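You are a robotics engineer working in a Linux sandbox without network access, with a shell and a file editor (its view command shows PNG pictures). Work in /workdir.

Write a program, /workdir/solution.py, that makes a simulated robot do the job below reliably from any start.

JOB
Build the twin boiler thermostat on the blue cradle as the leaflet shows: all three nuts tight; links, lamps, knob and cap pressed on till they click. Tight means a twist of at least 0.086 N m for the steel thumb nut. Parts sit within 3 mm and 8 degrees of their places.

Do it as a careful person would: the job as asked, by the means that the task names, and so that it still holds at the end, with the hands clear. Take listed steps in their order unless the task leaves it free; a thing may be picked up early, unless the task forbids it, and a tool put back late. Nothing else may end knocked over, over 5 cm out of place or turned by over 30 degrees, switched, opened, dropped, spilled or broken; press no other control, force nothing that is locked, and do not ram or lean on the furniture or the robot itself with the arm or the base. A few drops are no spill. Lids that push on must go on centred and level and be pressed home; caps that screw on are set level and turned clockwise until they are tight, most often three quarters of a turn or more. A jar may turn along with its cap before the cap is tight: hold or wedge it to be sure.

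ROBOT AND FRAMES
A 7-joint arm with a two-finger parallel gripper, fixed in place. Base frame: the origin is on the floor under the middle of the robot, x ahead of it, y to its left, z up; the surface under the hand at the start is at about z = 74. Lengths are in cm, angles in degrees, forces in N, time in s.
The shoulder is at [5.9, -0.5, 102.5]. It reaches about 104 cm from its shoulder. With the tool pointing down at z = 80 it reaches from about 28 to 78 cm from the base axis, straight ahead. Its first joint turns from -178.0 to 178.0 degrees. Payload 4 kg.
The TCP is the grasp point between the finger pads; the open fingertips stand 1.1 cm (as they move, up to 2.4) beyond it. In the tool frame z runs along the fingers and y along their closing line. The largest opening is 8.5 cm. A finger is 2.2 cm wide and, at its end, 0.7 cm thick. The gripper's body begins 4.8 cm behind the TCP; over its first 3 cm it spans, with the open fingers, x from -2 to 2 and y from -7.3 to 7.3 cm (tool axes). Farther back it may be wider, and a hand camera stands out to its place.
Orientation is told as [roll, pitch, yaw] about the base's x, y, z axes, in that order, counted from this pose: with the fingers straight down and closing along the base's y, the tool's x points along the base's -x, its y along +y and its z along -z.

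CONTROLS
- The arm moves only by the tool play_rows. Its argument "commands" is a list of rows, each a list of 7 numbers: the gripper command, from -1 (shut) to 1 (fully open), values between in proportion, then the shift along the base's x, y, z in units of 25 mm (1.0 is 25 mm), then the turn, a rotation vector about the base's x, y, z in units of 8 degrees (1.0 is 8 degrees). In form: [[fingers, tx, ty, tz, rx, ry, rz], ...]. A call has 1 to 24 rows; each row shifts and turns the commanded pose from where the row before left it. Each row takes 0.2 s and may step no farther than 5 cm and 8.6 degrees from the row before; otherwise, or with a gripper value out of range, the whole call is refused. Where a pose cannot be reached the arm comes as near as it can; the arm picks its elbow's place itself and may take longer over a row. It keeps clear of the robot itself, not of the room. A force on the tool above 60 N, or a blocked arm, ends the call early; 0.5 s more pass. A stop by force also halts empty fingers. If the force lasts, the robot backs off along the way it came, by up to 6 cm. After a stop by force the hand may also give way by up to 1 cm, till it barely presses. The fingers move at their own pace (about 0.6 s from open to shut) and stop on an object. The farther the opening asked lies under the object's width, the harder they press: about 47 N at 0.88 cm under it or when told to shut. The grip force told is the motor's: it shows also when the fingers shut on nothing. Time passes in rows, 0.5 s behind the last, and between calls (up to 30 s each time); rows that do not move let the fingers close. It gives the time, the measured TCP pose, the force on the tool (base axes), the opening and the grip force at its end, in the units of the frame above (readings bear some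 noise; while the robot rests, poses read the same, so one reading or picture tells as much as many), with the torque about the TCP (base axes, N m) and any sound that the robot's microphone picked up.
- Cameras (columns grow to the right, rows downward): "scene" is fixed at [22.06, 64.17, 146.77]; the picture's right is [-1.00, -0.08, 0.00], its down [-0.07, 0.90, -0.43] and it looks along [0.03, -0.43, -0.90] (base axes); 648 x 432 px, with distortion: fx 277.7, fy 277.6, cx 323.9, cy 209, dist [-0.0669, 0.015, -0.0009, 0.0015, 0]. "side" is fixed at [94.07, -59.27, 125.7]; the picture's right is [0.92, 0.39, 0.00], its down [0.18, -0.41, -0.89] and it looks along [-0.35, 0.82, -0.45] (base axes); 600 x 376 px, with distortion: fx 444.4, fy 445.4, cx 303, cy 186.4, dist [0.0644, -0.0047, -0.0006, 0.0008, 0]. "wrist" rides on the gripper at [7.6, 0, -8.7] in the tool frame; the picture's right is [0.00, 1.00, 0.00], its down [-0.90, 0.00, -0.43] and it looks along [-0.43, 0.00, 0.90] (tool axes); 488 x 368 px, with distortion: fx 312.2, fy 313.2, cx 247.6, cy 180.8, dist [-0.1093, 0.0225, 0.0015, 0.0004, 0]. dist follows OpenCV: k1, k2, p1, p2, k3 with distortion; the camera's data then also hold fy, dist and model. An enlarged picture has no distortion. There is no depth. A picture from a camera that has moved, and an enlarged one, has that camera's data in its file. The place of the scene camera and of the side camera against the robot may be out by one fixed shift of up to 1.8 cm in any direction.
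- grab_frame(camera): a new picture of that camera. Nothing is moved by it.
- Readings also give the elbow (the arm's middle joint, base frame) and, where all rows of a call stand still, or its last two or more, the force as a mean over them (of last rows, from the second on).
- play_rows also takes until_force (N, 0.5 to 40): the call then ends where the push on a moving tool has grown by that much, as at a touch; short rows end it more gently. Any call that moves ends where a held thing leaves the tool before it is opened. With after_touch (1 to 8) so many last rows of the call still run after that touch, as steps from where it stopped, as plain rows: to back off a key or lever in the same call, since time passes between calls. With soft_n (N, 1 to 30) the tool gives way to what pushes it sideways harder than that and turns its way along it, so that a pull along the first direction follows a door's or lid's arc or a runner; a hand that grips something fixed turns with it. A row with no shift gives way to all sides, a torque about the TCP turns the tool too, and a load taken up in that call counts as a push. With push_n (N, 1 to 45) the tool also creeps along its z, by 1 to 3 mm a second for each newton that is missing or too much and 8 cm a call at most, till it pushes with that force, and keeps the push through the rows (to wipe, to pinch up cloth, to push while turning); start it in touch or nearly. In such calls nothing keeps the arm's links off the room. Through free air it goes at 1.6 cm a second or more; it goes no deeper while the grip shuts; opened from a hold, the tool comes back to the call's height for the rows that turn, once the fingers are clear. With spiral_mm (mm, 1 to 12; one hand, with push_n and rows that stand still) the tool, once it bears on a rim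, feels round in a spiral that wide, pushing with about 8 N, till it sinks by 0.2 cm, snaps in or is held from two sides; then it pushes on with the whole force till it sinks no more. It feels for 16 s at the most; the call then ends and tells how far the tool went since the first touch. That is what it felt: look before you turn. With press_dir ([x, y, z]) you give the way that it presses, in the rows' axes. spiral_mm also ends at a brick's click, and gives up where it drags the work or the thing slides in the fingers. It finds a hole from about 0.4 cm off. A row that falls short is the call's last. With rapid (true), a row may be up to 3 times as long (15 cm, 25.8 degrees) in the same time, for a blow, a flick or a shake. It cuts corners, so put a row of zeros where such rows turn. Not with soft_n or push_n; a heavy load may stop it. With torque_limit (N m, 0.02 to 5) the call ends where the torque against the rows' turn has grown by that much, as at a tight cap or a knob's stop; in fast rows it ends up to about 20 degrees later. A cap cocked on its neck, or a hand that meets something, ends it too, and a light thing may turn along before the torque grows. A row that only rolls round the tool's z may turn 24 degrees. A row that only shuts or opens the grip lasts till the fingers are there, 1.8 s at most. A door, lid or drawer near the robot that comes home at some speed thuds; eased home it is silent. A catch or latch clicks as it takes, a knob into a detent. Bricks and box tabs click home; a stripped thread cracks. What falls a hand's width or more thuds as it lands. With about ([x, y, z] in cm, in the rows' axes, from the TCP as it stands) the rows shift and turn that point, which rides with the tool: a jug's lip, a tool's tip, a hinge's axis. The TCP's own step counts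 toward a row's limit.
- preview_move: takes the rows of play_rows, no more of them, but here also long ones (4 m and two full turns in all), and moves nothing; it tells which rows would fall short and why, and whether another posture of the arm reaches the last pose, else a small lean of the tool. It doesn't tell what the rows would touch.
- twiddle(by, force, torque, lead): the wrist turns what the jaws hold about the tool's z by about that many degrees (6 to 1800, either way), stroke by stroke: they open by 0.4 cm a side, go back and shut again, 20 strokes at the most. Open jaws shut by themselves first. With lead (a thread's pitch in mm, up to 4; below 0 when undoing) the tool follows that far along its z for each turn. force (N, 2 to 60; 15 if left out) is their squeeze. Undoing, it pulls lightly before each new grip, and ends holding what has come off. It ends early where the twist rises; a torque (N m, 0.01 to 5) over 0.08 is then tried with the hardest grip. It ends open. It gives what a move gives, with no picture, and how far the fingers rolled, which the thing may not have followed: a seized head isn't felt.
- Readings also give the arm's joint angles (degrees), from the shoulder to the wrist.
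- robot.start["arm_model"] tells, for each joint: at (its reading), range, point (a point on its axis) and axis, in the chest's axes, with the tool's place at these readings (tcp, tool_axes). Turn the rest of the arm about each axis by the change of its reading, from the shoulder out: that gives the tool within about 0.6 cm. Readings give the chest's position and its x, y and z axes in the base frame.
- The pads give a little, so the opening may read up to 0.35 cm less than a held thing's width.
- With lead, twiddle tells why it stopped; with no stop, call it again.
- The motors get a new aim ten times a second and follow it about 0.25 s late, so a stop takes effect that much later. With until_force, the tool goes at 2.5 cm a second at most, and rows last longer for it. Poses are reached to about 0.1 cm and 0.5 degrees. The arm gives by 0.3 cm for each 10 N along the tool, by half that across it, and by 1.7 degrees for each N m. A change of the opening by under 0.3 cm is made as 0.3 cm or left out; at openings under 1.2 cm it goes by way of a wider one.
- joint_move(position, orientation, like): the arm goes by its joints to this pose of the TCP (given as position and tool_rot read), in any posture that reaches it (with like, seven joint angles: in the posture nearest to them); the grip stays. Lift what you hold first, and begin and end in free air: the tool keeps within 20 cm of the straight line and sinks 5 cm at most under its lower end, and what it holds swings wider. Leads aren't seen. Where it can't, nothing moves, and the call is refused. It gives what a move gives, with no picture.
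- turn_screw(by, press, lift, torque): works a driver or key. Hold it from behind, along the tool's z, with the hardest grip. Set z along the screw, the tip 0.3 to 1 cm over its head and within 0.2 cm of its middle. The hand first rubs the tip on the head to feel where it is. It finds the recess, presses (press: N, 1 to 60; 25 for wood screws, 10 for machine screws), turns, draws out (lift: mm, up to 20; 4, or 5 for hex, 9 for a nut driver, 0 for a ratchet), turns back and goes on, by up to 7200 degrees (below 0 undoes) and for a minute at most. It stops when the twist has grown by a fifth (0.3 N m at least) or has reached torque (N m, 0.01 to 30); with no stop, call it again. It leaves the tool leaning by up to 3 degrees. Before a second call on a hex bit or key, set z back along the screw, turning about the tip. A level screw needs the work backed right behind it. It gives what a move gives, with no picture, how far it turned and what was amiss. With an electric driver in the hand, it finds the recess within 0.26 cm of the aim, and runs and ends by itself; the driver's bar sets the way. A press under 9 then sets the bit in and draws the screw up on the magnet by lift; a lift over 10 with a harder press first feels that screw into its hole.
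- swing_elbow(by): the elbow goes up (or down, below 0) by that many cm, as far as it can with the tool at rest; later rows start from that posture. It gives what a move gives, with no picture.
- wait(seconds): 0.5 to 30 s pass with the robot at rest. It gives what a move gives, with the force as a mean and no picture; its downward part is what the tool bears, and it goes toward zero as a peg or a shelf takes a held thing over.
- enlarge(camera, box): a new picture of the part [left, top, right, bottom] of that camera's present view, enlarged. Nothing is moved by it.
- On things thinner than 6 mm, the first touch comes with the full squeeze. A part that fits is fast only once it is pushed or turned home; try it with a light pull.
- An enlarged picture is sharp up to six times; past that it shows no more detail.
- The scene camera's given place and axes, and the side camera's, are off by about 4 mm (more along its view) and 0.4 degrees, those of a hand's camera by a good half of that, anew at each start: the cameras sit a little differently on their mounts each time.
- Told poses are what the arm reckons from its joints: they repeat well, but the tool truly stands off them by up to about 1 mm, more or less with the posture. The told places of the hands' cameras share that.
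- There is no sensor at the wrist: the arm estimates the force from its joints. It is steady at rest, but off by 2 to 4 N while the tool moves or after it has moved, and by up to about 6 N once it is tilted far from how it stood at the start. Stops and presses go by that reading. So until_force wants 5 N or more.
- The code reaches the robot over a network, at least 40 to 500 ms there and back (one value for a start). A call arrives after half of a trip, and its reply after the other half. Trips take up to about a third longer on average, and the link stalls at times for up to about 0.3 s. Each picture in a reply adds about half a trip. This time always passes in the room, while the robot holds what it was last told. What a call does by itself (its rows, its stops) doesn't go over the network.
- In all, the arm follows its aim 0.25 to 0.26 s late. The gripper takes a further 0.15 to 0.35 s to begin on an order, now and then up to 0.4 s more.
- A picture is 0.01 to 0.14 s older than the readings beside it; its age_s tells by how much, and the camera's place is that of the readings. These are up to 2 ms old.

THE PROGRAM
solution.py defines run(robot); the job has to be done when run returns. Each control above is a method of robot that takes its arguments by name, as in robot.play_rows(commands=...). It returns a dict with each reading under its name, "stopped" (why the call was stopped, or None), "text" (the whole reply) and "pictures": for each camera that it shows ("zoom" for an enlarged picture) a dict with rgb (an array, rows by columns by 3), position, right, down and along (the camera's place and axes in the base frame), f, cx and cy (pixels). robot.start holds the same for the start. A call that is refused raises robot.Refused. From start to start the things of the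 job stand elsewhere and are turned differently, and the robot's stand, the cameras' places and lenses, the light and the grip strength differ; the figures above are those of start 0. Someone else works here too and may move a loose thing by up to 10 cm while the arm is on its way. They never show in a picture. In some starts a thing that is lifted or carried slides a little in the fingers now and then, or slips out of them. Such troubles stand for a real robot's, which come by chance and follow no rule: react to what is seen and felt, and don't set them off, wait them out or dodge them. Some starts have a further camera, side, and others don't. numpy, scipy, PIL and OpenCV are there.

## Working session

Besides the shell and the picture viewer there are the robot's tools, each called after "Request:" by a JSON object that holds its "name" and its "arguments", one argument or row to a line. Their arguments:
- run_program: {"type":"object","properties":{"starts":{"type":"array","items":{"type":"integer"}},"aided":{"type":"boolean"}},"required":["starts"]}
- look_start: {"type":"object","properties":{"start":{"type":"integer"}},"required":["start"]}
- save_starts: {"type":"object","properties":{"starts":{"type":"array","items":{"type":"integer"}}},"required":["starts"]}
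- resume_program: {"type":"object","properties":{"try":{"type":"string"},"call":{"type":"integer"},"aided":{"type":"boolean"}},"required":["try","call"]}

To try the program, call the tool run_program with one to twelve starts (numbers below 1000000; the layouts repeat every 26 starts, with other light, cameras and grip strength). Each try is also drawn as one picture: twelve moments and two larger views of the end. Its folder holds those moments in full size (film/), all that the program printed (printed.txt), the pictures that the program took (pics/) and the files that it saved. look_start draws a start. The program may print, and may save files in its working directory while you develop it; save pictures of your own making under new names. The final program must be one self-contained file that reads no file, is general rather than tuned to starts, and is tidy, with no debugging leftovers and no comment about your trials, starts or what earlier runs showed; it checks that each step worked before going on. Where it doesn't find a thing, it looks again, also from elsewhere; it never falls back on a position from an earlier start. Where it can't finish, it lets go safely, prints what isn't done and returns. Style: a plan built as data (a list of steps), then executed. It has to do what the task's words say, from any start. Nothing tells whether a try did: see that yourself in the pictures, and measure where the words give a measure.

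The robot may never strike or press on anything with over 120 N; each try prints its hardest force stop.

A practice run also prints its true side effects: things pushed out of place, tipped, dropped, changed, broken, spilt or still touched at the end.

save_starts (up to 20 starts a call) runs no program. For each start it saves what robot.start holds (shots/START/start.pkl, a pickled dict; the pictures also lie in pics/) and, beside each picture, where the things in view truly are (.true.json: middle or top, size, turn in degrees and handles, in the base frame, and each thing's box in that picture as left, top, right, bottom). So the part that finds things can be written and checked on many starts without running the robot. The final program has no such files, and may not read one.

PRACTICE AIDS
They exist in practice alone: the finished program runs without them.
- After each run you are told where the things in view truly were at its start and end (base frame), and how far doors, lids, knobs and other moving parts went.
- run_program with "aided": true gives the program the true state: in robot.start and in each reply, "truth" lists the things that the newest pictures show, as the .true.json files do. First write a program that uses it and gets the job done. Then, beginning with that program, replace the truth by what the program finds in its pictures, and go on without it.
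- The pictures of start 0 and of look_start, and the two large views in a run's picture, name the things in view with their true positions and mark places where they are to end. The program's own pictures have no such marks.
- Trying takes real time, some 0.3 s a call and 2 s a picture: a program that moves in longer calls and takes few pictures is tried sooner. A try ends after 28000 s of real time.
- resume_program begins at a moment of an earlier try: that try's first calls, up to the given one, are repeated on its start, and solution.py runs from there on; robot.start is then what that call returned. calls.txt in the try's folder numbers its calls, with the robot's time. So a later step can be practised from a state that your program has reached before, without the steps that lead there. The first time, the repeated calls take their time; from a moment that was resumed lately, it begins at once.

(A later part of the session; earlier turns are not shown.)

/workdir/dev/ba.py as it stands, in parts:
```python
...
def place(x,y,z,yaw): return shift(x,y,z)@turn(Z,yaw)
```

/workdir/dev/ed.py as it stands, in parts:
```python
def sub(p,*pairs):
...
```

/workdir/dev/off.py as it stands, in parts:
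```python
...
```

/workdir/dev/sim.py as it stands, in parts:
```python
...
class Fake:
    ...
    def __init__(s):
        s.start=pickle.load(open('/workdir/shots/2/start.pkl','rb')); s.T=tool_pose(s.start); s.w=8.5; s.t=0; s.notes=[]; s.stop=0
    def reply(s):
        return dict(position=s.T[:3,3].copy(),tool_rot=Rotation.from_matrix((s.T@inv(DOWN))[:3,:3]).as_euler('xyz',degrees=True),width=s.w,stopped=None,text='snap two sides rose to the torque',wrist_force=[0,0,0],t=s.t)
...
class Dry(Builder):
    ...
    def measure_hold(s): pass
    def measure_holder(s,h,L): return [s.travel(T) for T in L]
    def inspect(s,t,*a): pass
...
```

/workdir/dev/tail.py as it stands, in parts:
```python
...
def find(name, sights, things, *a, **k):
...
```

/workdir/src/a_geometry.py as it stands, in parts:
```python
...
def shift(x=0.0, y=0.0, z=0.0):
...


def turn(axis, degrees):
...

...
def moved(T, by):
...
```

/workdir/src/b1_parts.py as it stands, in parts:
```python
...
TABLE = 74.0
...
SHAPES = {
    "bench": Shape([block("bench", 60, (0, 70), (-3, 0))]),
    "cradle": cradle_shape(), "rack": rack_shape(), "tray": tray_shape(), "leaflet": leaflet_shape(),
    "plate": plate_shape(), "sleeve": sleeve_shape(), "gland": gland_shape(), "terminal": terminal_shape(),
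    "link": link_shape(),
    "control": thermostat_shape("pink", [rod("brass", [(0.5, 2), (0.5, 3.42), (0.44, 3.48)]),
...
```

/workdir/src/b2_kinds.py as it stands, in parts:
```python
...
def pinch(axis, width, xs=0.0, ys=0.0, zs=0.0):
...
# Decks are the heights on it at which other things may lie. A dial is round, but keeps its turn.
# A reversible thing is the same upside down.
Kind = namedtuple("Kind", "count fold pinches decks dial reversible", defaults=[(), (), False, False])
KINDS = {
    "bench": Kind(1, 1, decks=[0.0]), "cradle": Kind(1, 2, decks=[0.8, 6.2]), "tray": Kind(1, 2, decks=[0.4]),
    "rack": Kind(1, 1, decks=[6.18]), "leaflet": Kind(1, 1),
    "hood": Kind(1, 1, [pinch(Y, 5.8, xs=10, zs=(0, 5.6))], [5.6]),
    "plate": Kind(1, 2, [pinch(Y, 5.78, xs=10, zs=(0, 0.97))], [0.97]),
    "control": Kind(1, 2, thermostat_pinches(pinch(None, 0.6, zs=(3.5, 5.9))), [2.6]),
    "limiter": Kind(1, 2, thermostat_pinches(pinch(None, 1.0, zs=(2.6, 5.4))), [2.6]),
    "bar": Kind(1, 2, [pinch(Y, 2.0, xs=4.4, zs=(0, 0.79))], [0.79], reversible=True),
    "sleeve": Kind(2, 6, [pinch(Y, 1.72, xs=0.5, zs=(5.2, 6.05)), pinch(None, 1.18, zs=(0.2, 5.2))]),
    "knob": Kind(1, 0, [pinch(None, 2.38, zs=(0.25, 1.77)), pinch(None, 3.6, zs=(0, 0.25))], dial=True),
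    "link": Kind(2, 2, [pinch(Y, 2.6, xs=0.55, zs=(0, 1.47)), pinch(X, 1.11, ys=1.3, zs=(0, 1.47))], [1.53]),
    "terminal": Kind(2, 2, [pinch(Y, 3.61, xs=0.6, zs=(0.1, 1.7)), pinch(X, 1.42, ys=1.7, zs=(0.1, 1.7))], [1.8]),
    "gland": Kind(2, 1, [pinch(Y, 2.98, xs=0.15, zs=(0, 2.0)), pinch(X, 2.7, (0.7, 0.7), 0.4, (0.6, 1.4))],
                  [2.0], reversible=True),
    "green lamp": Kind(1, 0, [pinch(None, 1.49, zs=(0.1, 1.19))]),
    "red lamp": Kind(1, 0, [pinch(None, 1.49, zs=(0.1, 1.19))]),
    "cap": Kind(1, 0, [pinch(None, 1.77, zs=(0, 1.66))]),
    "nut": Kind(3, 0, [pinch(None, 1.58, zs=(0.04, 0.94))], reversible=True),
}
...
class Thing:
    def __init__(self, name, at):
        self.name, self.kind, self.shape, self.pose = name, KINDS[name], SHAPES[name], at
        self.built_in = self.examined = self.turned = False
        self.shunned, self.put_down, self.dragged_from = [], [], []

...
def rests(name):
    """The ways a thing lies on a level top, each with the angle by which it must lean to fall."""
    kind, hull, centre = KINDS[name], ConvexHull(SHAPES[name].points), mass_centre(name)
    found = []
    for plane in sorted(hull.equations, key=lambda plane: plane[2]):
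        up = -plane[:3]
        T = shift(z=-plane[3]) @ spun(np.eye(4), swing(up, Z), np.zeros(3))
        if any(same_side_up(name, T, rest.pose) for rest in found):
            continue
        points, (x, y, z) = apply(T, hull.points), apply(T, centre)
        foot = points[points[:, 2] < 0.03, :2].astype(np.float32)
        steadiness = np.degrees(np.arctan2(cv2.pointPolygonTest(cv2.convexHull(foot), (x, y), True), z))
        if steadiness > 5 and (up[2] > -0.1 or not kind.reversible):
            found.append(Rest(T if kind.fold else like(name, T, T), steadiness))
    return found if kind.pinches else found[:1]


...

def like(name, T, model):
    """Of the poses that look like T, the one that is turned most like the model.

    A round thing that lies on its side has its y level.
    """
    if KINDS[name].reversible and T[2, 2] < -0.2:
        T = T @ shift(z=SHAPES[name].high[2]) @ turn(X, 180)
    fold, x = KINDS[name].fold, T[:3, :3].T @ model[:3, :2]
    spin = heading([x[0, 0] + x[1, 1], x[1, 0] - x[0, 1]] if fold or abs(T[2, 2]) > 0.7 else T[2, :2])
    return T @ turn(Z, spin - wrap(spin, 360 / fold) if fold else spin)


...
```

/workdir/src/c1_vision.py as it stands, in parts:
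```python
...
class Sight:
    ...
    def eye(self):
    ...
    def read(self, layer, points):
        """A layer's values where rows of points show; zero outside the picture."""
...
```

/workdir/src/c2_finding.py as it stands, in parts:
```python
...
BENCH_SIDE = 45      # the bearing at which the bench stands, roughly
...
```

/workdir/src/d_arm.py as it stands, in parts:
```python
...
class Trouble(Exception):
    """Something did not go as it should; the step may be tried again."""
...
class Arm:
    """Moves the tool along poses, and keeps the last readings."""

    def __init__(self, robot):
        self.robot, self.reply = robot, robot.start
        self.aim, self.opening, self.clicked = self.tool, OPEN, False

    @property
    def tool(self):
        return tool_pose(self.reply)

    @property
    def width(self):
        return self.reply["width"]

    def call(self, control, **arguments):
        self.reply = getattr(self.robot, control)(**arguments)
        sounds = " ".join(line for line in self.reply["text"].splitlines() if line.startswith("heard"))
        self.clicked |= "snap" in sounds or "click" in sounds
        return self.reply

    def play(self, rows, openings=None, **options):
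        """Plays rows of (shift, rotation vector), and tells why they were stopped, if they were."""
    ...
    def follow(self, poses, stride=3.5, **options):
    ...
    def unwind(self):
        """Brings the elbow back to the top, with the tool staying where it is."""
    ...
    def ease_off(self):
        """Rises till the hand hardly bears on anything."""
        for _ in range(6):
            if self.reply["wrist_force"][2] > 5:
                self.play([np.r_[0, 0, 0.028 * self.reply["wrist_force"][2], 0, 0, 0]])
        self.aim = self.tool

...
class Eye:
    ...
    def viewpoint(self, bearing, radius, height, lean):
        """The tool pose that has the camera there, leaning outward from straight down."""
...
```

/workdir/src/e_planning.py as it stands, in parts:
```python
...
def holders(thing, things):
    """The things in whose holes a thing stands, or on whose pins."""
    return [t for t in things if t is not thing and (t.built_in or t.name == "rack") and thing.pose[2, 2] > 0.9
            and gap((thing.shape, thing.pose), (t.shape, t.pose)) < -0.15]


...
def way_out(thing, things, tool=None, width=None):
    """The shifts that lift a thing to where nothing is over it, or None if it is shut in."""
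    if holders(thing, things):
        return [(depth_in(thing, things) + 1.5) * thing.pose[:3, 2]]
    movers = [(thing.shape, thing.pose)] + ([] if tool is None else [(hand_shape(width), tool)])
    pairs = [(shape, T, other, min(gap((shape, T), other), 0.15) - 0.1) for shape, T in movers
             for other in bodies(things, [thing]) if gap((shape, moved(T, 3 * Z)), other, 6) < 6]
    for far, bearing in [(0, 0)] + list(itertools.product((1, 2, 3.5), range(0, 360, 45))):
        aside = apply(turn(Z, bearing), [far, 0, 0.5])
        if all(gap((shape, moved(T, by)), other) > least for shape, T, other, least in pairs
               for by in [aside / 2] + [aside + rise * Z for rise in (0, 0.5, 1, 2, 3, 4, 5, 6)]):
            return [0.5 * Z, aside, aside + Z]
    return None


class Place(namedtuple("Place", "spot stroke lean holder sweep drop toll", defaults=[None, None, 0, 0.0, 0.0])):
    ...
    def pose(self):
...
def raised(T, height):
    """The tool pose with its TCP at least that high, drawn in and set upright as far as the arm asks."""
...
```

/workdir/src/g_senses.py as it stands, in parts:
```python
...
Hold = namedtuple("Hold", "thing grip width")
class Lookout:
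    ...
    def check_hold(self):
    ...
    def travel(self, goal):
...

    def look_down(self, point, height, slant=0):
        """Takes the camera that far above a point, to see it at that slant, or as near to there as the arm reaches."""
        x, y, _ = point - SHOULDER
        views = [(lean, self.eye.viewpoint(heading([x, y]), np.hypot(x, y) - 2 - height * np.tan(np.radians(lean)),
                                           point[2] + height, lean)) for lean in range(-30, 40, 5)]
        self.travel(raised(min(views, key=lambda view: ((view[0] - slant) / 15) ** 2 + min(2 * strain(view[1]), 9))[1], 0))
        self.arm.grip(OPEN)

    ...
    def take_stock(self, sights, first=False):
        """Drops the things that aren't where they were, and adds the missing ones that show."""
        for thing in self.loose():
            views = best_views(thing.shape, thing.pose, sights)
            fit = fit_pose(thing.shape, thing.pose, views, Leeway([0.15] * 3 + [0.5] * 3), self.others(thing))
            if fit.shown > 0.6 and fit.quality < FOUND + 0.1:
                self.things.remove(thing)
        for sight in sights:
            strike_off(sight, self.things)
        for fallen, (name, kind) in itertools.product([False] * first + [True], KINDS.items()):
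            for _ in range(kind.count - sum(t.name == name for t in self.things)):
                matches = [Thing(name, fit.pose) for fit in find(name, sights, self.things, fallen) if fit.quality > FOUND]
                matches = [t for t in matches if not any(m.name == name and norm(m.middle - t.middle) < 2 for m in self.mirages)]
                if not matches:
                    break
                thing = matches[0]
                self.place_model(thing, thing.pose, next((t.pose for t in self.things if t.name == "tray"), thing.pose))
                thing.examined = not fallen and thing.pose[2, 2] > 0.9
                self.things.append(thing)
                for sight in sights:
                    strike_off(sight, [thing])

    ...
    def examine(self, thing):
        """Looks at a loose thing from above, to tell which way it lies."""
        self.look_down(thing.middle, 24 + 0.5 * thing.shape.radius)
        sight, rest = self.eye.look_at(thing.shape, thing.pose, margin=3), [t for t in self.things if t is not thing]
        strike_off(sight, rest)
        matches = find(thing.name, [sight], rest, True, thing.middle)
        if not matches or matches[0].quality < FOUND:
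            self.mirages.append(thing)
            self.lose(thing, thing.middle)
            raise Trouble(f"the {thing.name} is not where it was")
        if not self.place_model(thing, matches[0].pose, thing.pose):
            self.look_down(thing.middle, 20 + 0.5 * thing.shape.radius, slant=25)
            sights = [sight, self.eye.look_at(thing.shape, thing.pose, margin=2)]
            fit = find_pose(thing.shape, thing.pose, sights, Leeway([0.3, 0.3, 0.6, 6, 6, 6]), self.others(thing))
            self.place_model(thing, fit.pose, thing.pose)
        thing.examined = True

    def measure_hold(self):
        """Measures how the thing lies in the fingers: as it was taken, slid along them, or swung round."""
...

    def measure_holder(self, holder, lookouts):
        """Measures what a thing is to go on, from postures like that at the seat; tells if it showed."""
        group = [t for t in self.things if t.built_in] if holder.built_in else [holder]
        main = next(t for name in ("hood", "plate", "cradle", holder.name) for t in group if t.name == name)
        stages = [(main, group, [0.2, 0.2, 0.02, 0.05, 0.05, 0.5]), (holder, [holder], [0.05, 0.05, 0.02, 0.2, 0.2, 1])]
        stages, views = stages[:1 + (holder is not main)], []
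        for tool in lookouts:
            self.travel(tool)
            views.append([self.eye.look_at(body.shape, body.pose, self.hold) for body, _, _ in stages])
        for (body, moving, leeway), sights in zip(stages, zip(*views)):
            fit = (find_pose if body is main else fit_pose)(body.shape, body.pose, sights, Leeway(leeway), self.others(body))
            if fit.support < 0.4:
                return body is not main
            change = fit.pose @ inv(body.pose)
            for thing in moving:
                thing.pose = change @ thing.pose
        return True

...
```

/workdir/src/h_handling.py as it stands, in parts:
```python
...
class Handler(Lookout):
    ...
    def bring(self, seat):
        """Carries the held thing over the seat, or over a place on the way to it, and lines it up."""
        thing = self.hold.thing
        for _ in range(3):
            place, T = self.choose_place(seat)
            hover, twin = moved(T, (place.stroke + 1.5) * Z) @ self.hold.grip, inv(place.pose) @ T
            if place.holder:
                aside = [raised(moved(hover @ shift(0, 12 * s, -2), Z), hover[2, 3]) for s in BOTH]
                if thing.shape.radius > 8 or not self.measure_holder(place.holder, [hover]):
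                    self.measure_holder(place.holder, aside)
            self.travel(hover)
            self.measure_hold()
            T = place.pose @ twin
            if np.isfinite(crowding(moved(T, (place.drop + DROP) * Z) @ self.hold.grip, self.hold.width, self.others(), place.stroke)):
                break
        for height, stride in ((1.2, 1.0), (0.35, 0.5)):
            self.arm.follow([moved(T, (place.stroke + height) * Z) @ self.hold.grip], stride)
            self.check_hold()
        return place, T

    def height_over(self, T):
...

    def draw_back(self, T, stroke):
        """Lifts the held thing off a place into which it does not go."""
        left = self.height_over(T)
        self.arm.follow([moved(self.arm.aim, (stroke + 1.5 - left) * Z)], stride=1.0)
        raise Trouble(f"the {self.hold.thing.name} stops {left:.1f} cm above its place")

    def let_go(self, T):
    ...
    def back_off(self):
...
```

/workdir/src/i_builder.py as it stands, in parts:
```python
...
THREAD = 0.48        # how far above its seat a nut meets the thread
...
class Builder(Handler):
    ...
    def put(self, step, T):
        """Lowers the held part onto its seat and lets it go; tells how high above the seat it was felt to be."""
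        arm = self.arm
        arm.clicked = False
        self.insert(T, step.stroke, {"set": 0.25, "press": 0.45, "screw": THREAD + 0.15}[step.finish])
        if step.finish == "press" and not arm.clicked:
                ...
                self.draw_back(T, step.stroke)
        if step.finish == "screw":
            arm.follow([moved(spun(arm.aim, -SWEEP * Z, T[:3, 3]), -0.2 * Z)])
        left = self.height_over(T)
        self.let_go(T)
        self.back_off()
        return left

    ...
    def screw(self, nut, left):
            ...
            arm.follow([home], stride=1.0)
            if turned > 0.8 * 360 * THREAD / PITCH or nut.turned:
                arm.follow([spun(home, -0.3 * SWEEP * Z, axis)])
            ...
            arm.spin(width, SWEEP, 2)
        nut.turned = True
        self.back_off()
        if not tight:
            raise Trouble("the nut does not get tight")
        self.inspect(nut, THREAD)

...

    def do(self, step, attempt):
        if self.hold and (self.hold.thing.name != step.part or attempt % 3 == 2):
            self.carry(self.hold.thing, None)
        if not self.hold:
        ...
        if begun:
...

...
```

```bash
cd /workdir && cat > /tmp/e.py <<'E'
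exec(open('dev/ed.py').read())
sub('src/b2_kinds.py',
'''# A reversible thing is the same upside down.
Kind = namedtuple("Kind", "count fold pinches decks dial reversible", defaults=[(), (), False, False])''',
'''# Turned over, a thing looks plainly different, or "nearly" or "wholly" alike but does not fit so,
# or is "the same".
Kind = namedtuple("Kind", "count fold pinches decks dial turned_over", defaults=[(), (), False, None])''',
'''[0.79], reversible=True)''','''[0.79], turned_over="the same")''',
'''[2.0], reversible=True)''','''[2.0], turned_over="the same")''',
'''pinch(X, 1.11, ys=1.3, zs=(0, 1.47))], [1.53]),''','''pinch(X, 1.11, ys=1.3, zs=(0, 1.47))], [1.53],
                 turned_over="nearly"),''',
'''zs=(0, 1.66))]),''','''zs=(0, 1.62))], turned_over="nearly"),''',
'''zs=(0.04, 0.94))], reversible=True),''','''zs=(0.04, 0.94))], turned_over="wholly"),''',
'''self.built_in = self.examined = self.turned = False''','''self.built_in = self.examined = self.tumbled = False
        self.refusals = self.turnings = 0''',
'''(up[2] > -0.1 or not kind.reversible)''','''(up[2] > -0.1 or kind.turned_over != "the same")''',
'''def like(name, T, model):''','''def overturn(name):
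    """The turn, in a thing's own frame, that swaps its top and its underside."""
    return shift(z=SHAPES[name].high[2]) @ turn(X, 180)


def like(name, T, model):''',
'''    if KINDS[name].reversible and T[2, 2] < -0.2:
        T = T @ shift(z=SHAPES[name].high[2]) @ turn(X, 180)
''','''    if {"the same": T[2, 2] < -0.2, "wholly": T[:3, 2] @ model[:3, 2] < 0}.get(KINDS[name].turned_over):
        T = T @ overturn(name)
''')
sub('src/d_arm.py',
'''    def call(self, control''','''    @property
    def wound_up(self):
        """Whether the arm is far from the posture for which the moves are planned."""
        _, lift, roll = self.reply["joint angles"][:3]
        return lift < -10 or abs(roll) > 70

    def call(self, control''',
'''        """Rises till the hand hardly bears on anything."""
        for _ in range(6):
            if self.reply["wrist_force"][2] > 5:
                self.play([np.r_[0, 0, 0.028 * self.reply["wrist_force"][2], 0, 0, 0]])
''','''        """Rises till the hand bears on nothing, but does not pull at what has clicked home."""
        risen = False
        for _ in range(10):
            height, push = self.tool[2, 3], self.reply["wrist_force"][2]
            if push < 5 and (risen or self.clicked):
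                break
            self.play([np.r_[0, 0, max(0.028 * push, 0.08), 0, 0, 0]])
            risen = self.tool[2, 3] > height + 0.03
''')
sub('src/e_planning.py',
'''t.name == "rack") and thing.pose[2, 2] > 0.9''','''t.name == "rack") and abs(thing.pose[2, 2]) > 0.9''',
'''1.5) * thing.pose[:3, 2]]''','''1.5) * thing.pose[:3, 2] * np.sign(thing.pose[2, 2])]''')
sub('src/g_senses.py',
'''    def look_down(self''','''    def straighten(self):
        """Unwinds the arm if it needs it, where it is or else over the middle of the bench."""
        for T in (raised(self.arm.aim, TABLE + 28), self.eye.viewpoint(BENCH_SIDE, 60, TABLE + 44, 0)):
            if self.arm.wound_up:
                self.travel(T)
                self.arm.unwind()
                self.check_hold()

    def look_down(self''',
'''                thing.examined = not fallen and thing.pose[2, 2] > 0.9
''','''                thing.examined, thing.tumbled = not fallen and thing.pose[2, 2] > 0.9, fallen
''',
'''        matches = find(thing.name, [sight], rest, True, thing.middle)
''','''        matches = sorted(find(thing.name, [sight], rest, True, thing.middle),
                         key=lambda fit: -fit.quality * (1 + 0.03 * fit.pose[:3, 2] @ thing.pose[:3, 2]))
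''',
'''        thing.examined = True

''','''        thing.examined = thing.tumbled = True

''',
'''    def measure_holder(self, holder, lookouts):
        """Measures what a thing is to go on, from postures like that at the seat; tells if it showed."""''',
'''    def measure_holder(self, holder, lookouts, least):
        """Measures what a thing is to go on, from postures like that at the seat; tells if it showed that well."""''',
'''            if fit.support < 0.4:
                return body''','''            if fit.support < least:
                return body''')
sub('src/h_handling.py',
'''self.measure_holder(place.holder, [hover]):''','''self.measure_holder(place.holder, [hover], 0.54):''',
'''self.measure_holder(place.holder, aside)''','''self.measure_holder(place.holder, aside, 0.4)''',
'''    def draw_back(self, T, stroke):
        """Lifts the held thing off a place into which it does not go."""
        left = self.height_over(T)
        self.arm.follow([moved(self.arm.aim, (stroke + 1.5 - left) * Z)], stride=1.0)
        raise Trouble(f"the {self.hold.thing.name} stops {left:.1f} cm above its place")
''','''    def draw_back(self, T, stroke, upside_down=False):
        """Lifts the held thing off a place into which it does not go.

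        One that has tumbled, looks nearly alike both ways and is refused twice is taken to be upside down.
        """
        (thing, grip, width), left = self.hold, self.height_over(T)
        self.arm.follow([moved(self.arm.aim, (stroke + 1.5 - left) * Z)], stride=1.0)
        thing.refusals += 1
        if upside_down or thing.tumbled and thing.kind.turned_over == "nearly" and thing.refusals % 2 == 0:
            thing.pose, self.hold = thing.pose @ overturn(thing.name), Hold(thing, overturn(thing.name) @ grip, width)
            raise Trouble(f"the {thing.name} seems to be upside down")
        raise Trouble(f"the {thing.name} stops {left:.1f} cm above its place")
''')
sub('src/i_builder.py',
'''        if step.finish == "screw":
''','''        if step.finish == "screw":
            if self.hold.thing.tumbled and self.height_over(T) < THREAD / 2.5:
                self.draw_back(T, step.stroke, upside_down=True)
''',
'''or nut.turned:''','''or nut.turnings:''',
'''        nut.turned = True
        self.back_off()
        if not tight:
''','''        nut.turnings += 1
        self.back_off()
        if not tight:
            if nut.tumbled and nut.turnings % 2 == 0:
                nut.pose = nut.pose @ overturn(nut.name)
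''',
'''    def do(self, step, attempt):
''','''    def do(self, step, attempt):
        self.straighten()
''')
sub('dev/sim.py','def measure_holder(s,h,L)','def measure_holder(s,h,L,least)',"t=s.t)\n","t=s.t,**{'joint angles':[0]*7})\n",
 "s.stop=0\n    def reply","s.stop=0; s.start['joint angles']=[0]*7\n    def reply")
E
python3 /tmp/e.py; (OMP_NUM_THREADS=1 python3 -m dev.flip_t 1 3 5 7 12 19 > /tmp/f1.txt 2>&1 &  OMP_NUM_THREADS=1 python3 -m dev.flip_t 9 11 16 18 > /tmp/f2.txt 2>&1; wait); cat /tmp/f1.txt /tmp/f2.txt | awk '{k=$1 $2 $3 $4 $5; c[k]++; if (c[k]==1 || /NOGRIP|LOOP/) print}'
```

```text
sleeve [0. 0. 1.] st10 1.7:0>0S 1s
sleeve [-0.86 -0.5   0.05] st22 NOGRIP 1s
sleeve [-0.86 -0.5   0.05] st22 NOGRIP 1s
sleeve [-0.86 -0.5   0.05] st22 NOGRIP 1s
sleeve [ 0.  0. -1.] st15 NOGRIP 1s
sleeve [ 0.  0. -1.] st15 NOGRIP 1s
sleeve [ 0.  0. -1.] st15 NOGRIP 1s
gland [0. 0. 1.] st14 3.0:0>0S 0s
gland [0.87 0.5  0.  ] st9 NOGRIP 0s
gland [0.87 0.5  0.  ] st9 NOGRIP 0s
gland [0.87 0.5  0.  ] st9 NOGRIP 0s
gland [-0.36  0.93  0.  ] st14 NOGRIP 0s
gland [-0.36  0.93  0.  ] st14 NOGRIP 0s
gland [-0.36  0.93  0.  ] st14 NOGRIP 0s
gland [-0.36 -0.93  0.  ] st14 NOGRIP 0s
gland [-0.36 -0.93  0.  ] st14 NOGRIP 0s
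gland [-0.36 -0.93  0.  ] st14 NOGRIP 0s
gland [ 0.87 -0.5   0.  ] st9 NOGRIP 0s
gland [ 0.87 -0.5   0.  ] st9 NOGRIP 0s
gland [ 0.87 -0.5   0.  ] st9 NOGRIP 0s
gland [1. 0. 0.] st21 NOGRIP 0s
gland [1. 0. 0.] st21 NOGRIP 0s
gland [1. 0. 0.] st21 NOGRIP 0s
gland [-1.  0.  0.] st16 NOGRIP 0s
gland [-1.  0.  0.] st16 NOGRIP 0s
gland [-1.  0.  0.] st16 NOGRIP 0s
terminal [0. 0. 1.] st33 3.6:0>0S 0s
terminal [-1.  0.  0.] st47 NOGRIP 0s
terminal [-1.  0.  0.] st47 NOGRIP 0s
terminal [0. 1. 0.] st19 NOGRIP 0s
terminal [0. 1. 0.] st19 NOGRIP 0s
terminal [0. 1. 0.] st19 NOGRIP 0s
terminal [ 0.   -0.67 -0.75] st9 NOGRIP 0s
terminal [ 0.   -0.67 -0.75] st9 NOGRIP 0s
terminal [ 0.   -0.67 -0.75] st9 NOGRIP 0s
link [0. 0. 1.] st28 2.6:0>0S 0s
link [1. 0. 0.] st41 NOGRIP 0s
link [1. 0. 0.] st41 NOGRIP 0s
link [1. 0. 0.] st41 NOGRIP 0s
link [0. 1. 0.] st20 NOGRIP 0s
link [0. 1. 0.] st20 NOGRIP 0s
link [0. 1. 0.] st20 NOGRIP 0s
link [ 0.  0. -1.] st42 NOGRIP 0s
link [ 0.  0. -1.] st42 NOGRIP 0s
link [ 0.  0. -1.] st42 NOGRIP 0s
nut [0. 0. 1.] st64 1.6:0>0S 2s
nut [ 1.  0. -0.] st9 NOGRIP 0s
nut [ 1.  0. -0.] st9 NOGRIP 0s
nut [ 1.  0. -0.] st9 NOGRIP 0s
nut [ 0.  0. -1.] st50 NOGRIP 0s
nut [ 0.  0. -1.] st50 NOGRIP 0s
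nut [ 0.  0. -1.] st50 NOGRIP 0s
cap [0. 0. 1.] st37 1.8:0>0S 1s
cap [ 1. -0. -0.] st9 NOGRIP 0s
cap [ 1. -0. -0.] st9 NOGRIP 0s
cap [ 1. -0. -0.] st9 NOGRIP 0s
cap [ 0.81 -0.   -0.58] st7 NOGRIP 0s
cap [ 0.81 -0.   -0.58] st7 NOGRIP 0s
cap [ 0.81 -0.   -0.58] st7 NOGRIP 0s
cap [ 0.  0. -1.] st44 NOGRIP 1s
cap [ 0.  0. -1.] st44 NOGRIP 1s
cap [ 0.  0. -1.] st44 NOGRIP 1s
control [0.   1.   0.02] st28 3.4:73>14S 1s
control [-1.  0.  0.] st26 0.6:21>75R 4.2:0>0S 7s
bar [0. 0. 1.] st68 2.0:0>0S 0s
bar [0. 1. 0.] st22 NOGRIP 0s
bar [0. 1. 0.] st22 NOGRIP 0s
bar [0. 1. 0.] st22 NOGRIP 0s
bar [1. 0. 0.] st5 NOGRIP 0s
bar [1. 0. 0.] st5 NOGRIP 0s
green lamp [0. 0. 1.] st15 1.5:0>0S 1s
green lamp [1. 0. 0.] st9 NOGRIP 0s
green lamp [ 0.  0. -1.] st26 NOGRIP 1s
green lamp [ 0.  0. -1.] st26 NOGRIP 1s
green lamp [ 0.  0. -1.] st26 NOGRIP 1s
knob [0. 0. 1.] st61 2.4:0>0S 1s
knob [ 0.93 -0.   -0.37] st6 NOGRIP 0s
knob [ 0.93 -0.   -0.37] st6 NOGRIP 0s
knob [ 0.93 -0.   -0.37] st6 NOGRIP 0s
knob [ 0.    0.01 -1.  ] st46 NOGRIP 1s
knob [ 0.    0.01 -1.  ] st46 NOGRIP 1s
knob [ 0.    0.01 -1.  ] st46 NOGRIP 1s
```

```bash
cd /workdir && ls && cat build.sh && wc -l src/* && cat dev/flip_t.py && cat dev/tail.py
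```

```text
all.sh
build.sh
det.py
dev
dev_common.py
lg.sh
mont.py
pics
plan_t.py
res.sh
runs
shots
sl.sh
solution.py
src
start0
t.py
t1.py
v.png
v2.png
xb.sh
#!/bin/bash
# ./build.sh            -> final solution.py
# ./build.sh "dict(..)" [extra.py] -> with the dev tail
cd /workdir
cat src/*.py > solution.py
if [ -n "$1" ]; then printf '\n\nDEV = %s\n' "$1" >> solution.py; cat dev/tail.py $2 >> solution.py; fi
python3 -c "import ast;ast.parse(open('solution.py').read())"
   257 src/a_geometry.py
   159 src/b1_parts.py
   149 src/b2_kinds.py
   255 src/c1_vision.py
   191 src/c2_finding.py
   223 src/d_arm.py
   380 src/e_planning.py
    30 src/f_plan.py
   192 src/g_senses.py
   192 src/h_handling.py
   159 src/i_builder.py
  2187 total
"""Offline: every kind in every rest -> how many takes to the seat?"""
exec(open('/workdir/dev/off.py').read())
import time
def scene(k, run='021_start6'):
    b = load(run, 1)
    for s in PLAN[1:k]:
        t = b.loose(s.part)[0]; t.pose = b.built[s.holder].pose @ s.seat; t.built_in = True; b.built[s.label] = t
    return b
def play(b, k, th, verbose=False):
    seat = seat_of(b, k); out = []
    for n in range(6):
        g, w = b.choose_grip(th, seat, b.things)
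        if g is None: return out + ['NOGRIP']
        b.hold = Hold(th, g, w); place, T = b.choose_place(seat); b.hold = None
        out.append('%.1f:%d>%d%s' % (w, angle((th.pose @ g)[:3, 2], -Z), angle((T @ g)[:3, 2], -Z), 'S' if place is seat else 'R' if place.holder else '(%d)' % angle(T[:3, 2], Z)))
        if place is seat: return out
        th.pose = T; th.put_down.append(T)
    return out + ['LOOP']
if __name__ == '__main__':
    for k in map(int, sys.argv[1:]):
        name = PLAN[k].part
        for r in rests(name):
            for (x, y), yaw in (((47, 12), 20), ((56, 8), 140), ((52, 8), 260)):
                b = scene(k); th = b.loose(name)[0]; T = turn(Z, yaw) @ r.pose; th.pose = moved(T, [x, y, TABLE] - apply(T, th.shape.middle) * [1, 1, 0])
                t = time.time(); print(name, r.pose[2, :3], 'st%.0f' % r.steadiness, *play(b, k, th), '%.0fs' % (time.time() - t), flush=True)


# ===== DEV ONLY =====
import pickle, time, sys, traceback
np.set_printoptions(precision=2, suppress=True, linewidth=200)
LOG = open('log.txt', 'w', buffering=1); T0 = time.time(); STATE = dict(calls=0, pic=0, depth=0)
def log(*a): print(' ' * STATE['depth'] + ' '.join(str(x) for x in a), file=LOG)
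def rel(A, B): D = inv(A) @ B; return np.r_[D[:3, 3], turn_between(np.eye(4), D)]
class Spy:
    def __init__(s, r): s.r, s.start, s.Refused = r, r.start, r.Refused
    def __getattr__(s, k):
        def f(**a):
            r = getattr(s.r, k)(**a); STATE['calls'] += 1
            if k != 'enlarge':
                o = {x: y for x, y in a.items() if x != 'commands'}
                extra = [l for l in r['text'].split('\n') if l.split(':')[0] not in ('t', 'position', 'tool_rot', 'wrist_force', 'moment', 'width', 'grip_force', 'joint angles', 'elbow', 'chest position', 'chest axes', 'mean force') and not l.startswith('joints allow')]
                log('#%d' % STATE['calls'], k[:4], len(a.get('commands', ())), o or '', 't%.0f' % r['t'], r['position'], 'e', (STATE['b'].arm.aim[:3, 3] - r['position']), 'F', r['wrist_force'], 'w', r['width'], r['grip_force'], 'j3 %.0f' % r['joint angles'][2], ' '.join(extra).replace('the force on the tool changed by as much as was asked', 'TOUCH').replace("; the commanded pose now lies on the row's line, as far along as the tool got", '')[:500])
            return r
        return f
def _wrap(cls, name):
    f = getattr(cls, name)
    def g(self, *a, **k):
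        if name not in ('lower', 'inspect'): log('>', name, *[getattr(x, 'label', None) or x.name for x in a if hasattr(x, 'name') or hasattr(x, 'label')], '(%.0fs)' % (time.time() - T0)); STATE['depth'] += 1
        try: r = f(self, *a, **k)
        except Trouble as e: log('!', name, e); raise
        finally: STATE['depth'] -= 1
        if isinstance(r, (float, bool, np.floating, np.bool_)): log('=', name, round(float(r), 2))
        return r
    setattr(cls, name, g)
for _c in (Lookout, Handler, Builder):
    for _n in list(vars(_c)):
        if _n in ('survey', 'look_round', 'examine', 'make_room', 'drag', 'take', 'bring', 'lower', 'put', 'press', 'screw', 'do', 'inspect', 'withdraw', 'carry'): _wrap(_c, _n)
_fit, _find = fit_pose, find
def fit_pose(shape, T, sights, leeway, others=(), start=None):
    r = _fit(shape, T, sights, leeway, others, start)
    name = next((k for k, v in SHAPES.items() if v is shape), None)
    for s in sights if not STATE.get('quiet') and name and len(sights) <= 2 and STATE['b'].built and not STATE.get('stock') else ():
        STATE['pic'] += 1
        im = (255 * (s.rgb[..., ::-1] / 255.) ** (1 / 1.4)).astype(np.uint8).copy()
        for u, v in outline(shape, r.pose, s, others).pixels.round().astype(int): im[v, u:u + 2] = (255, 255, 0)
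        cv2.putText(im, '%d %s q%.2f s%.2f' % (STATE['pic'], name, r.quality, r.support), (3, 14), 0, .5, (0, 255, 255))
        cv2.imwrite('f%03d.jpg' % STATE['pic'], im)
        if DEV.get('keep'): pickle.dump(dict(name=name, T=T, pose=r.pose, rgb=s.rgb, f=s.f, cx=s.centre[0], cy=s.centre[1], camera=s.camera, tool=s.cover[0][1], width=STATE['b'].arm.width, cast=STATE['b'].eye.cast, leeway=tuple(leeway), others=[(next(k for k, v in SHAPES.items() if v is a), b) for a, b in others]), open('f%03d.pkl' % STATE['pic'], 'wb'))
        m = apply(T, shape.middle)
        log('f%03d' % STATE['pic'], name, 'q%.2f s%.2f v%.2f' % (r.quality, r.support, r.shown), np.r_[(apply(r.pose, shape.middle) - m) @ leeway.axes, turn_between(T, r.pose) @ leeway.axes])
    return r
def find(name, sights, things, *a, **k):
    STATE['quiet'] = True
    try: M = _find(name, sights, things, *a, **k)
    finally: STATE['quiet'] = False
    log('find', name, a[:1], [round(f.quality, 2) for f in M[:3]], *((apply(M[0].pose, SHAPES[name].middle), M[0].pose[2, :3]) if M else ()))
    return M
def save(b, tag):
    pickle.dump(dict(calls=STATE['calls'], things=[dict(vars(t), kind=None, shape=None) for t in b.things], built={k: b.things.index(t) for k, t in b.built.items()}, aim=b.arm.aim, opening=b.arm.opening,
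                     eye={k: v for k, v in vars(b.eye).items() if k != 'arm'}, reply={k: v for k, v in b.arm.reply.items() if k != 'pictures'}), open('state_%s.pkl' % tag, 'wb'))
    log('STATE', tag, 'call', STATE['calls'])
_stock = Lookout.take_stock
def take_stock(self, sights, first=False):
    STATE['stock'] = True; before = list(self.things)
    if DEV.get('keep') and not first: pickle.dump(dict(sights=[dict(rgb=s.rgb, f=s.f, cx=s.centre[0], cy=s.centre[1], camera=s.camera, tool=s.cover[0][1], width=8.5, cast=self.eye.cast) for s in sights], things=[(t.name, t.pose, t.built_in) for t in self.things]), open('stock%03d.pkl' % STATE['calls'], 'wb'))
    _stock(self, sights, first); STATE['stock'] = False
    log('stock: dropped', [t.name for t in before if t not in self.things], 'missing', [k for k, v in KINDS.items() if sum(t.name == k for t in self.things) < v.count])
Lookout.take_stock = take_stock
_do, _init, _run = Builder.do, Builder.__init__, run
class Stop(BaseException): pass
def do(self, step, *a):
    k = PLAN.index(step)
    if k < DEV.get('first', 0) or k not in DEV.get('only', range(99)): return
    if STATE.get('saved') != k and not self.hold and self.built: save(self, k); STATE['saved'] = k
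    if k >= DEV.get('stop', 99): raise Stop()
    return _do(self, step, *a)
_put = Builder.put
def put(self, step, T):
    k = PLAN.index(step); dice = STATE.setdefault('dice', np.random.default_rng(int(abs(self.eye.lens['rgb'].sum())) + DEV.get('seed', 0)))
    if k in DEV.get('drop', ()) and k not in STATE.setdefault('dropped', set()):
        STATE['dropped'].add(k)
        if dice.random() < DEV.get('chance', 1):
            by = np.r_[dice.uniform(-2.5, 2.5, 2), dice.uniform(2, 4)]; log('DROP', step.label, by); print('DROP', step.label)
            self.travel(moved(self.arm.aim, by)); self.arm.grip(self.hold.width + 1.5); self.arm.grip(self.hold.width - .9); self.check_hold()
    return _put(self, step, T)
Builder.put = put
def init(self, robot):
    STATE['b'] = self
    if 'state' in DEV:
        S = pickle.load(open(DEV['state'], 'rb')); robot.start = dict(S['reply'], pictures={'wrist': S['eye']['lens']}); STATE['calls'] = S['calls']
    _init(self, robot)
    if 'state' in DEV:
        vars(self.eye).update(S['eye']); self.arm.aim, self.arm.opening = S['aim'], S['opening']
        for d in S['things']:
            t = Thing(d['name'], d['pose']); vars(t).update({k: v for k, v in d.items() if v is not None}); self.things.append(t)
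        self.built = {k: self.things[i] for k, i in S['built'].items()}
Builder.do, Builder.__init__ = do, init
def run(robot):
    try: _run(Spy(robot))
    except Stop: pass
    except Exception: log(traceback.format_exc()); print(traceback.format_exc()[-400:])
    if 'extra' in globals(): extra(STATE['b'])
    print('real %.0f s, calls %d' % (time.time() - T0, STATE['calls']))
```

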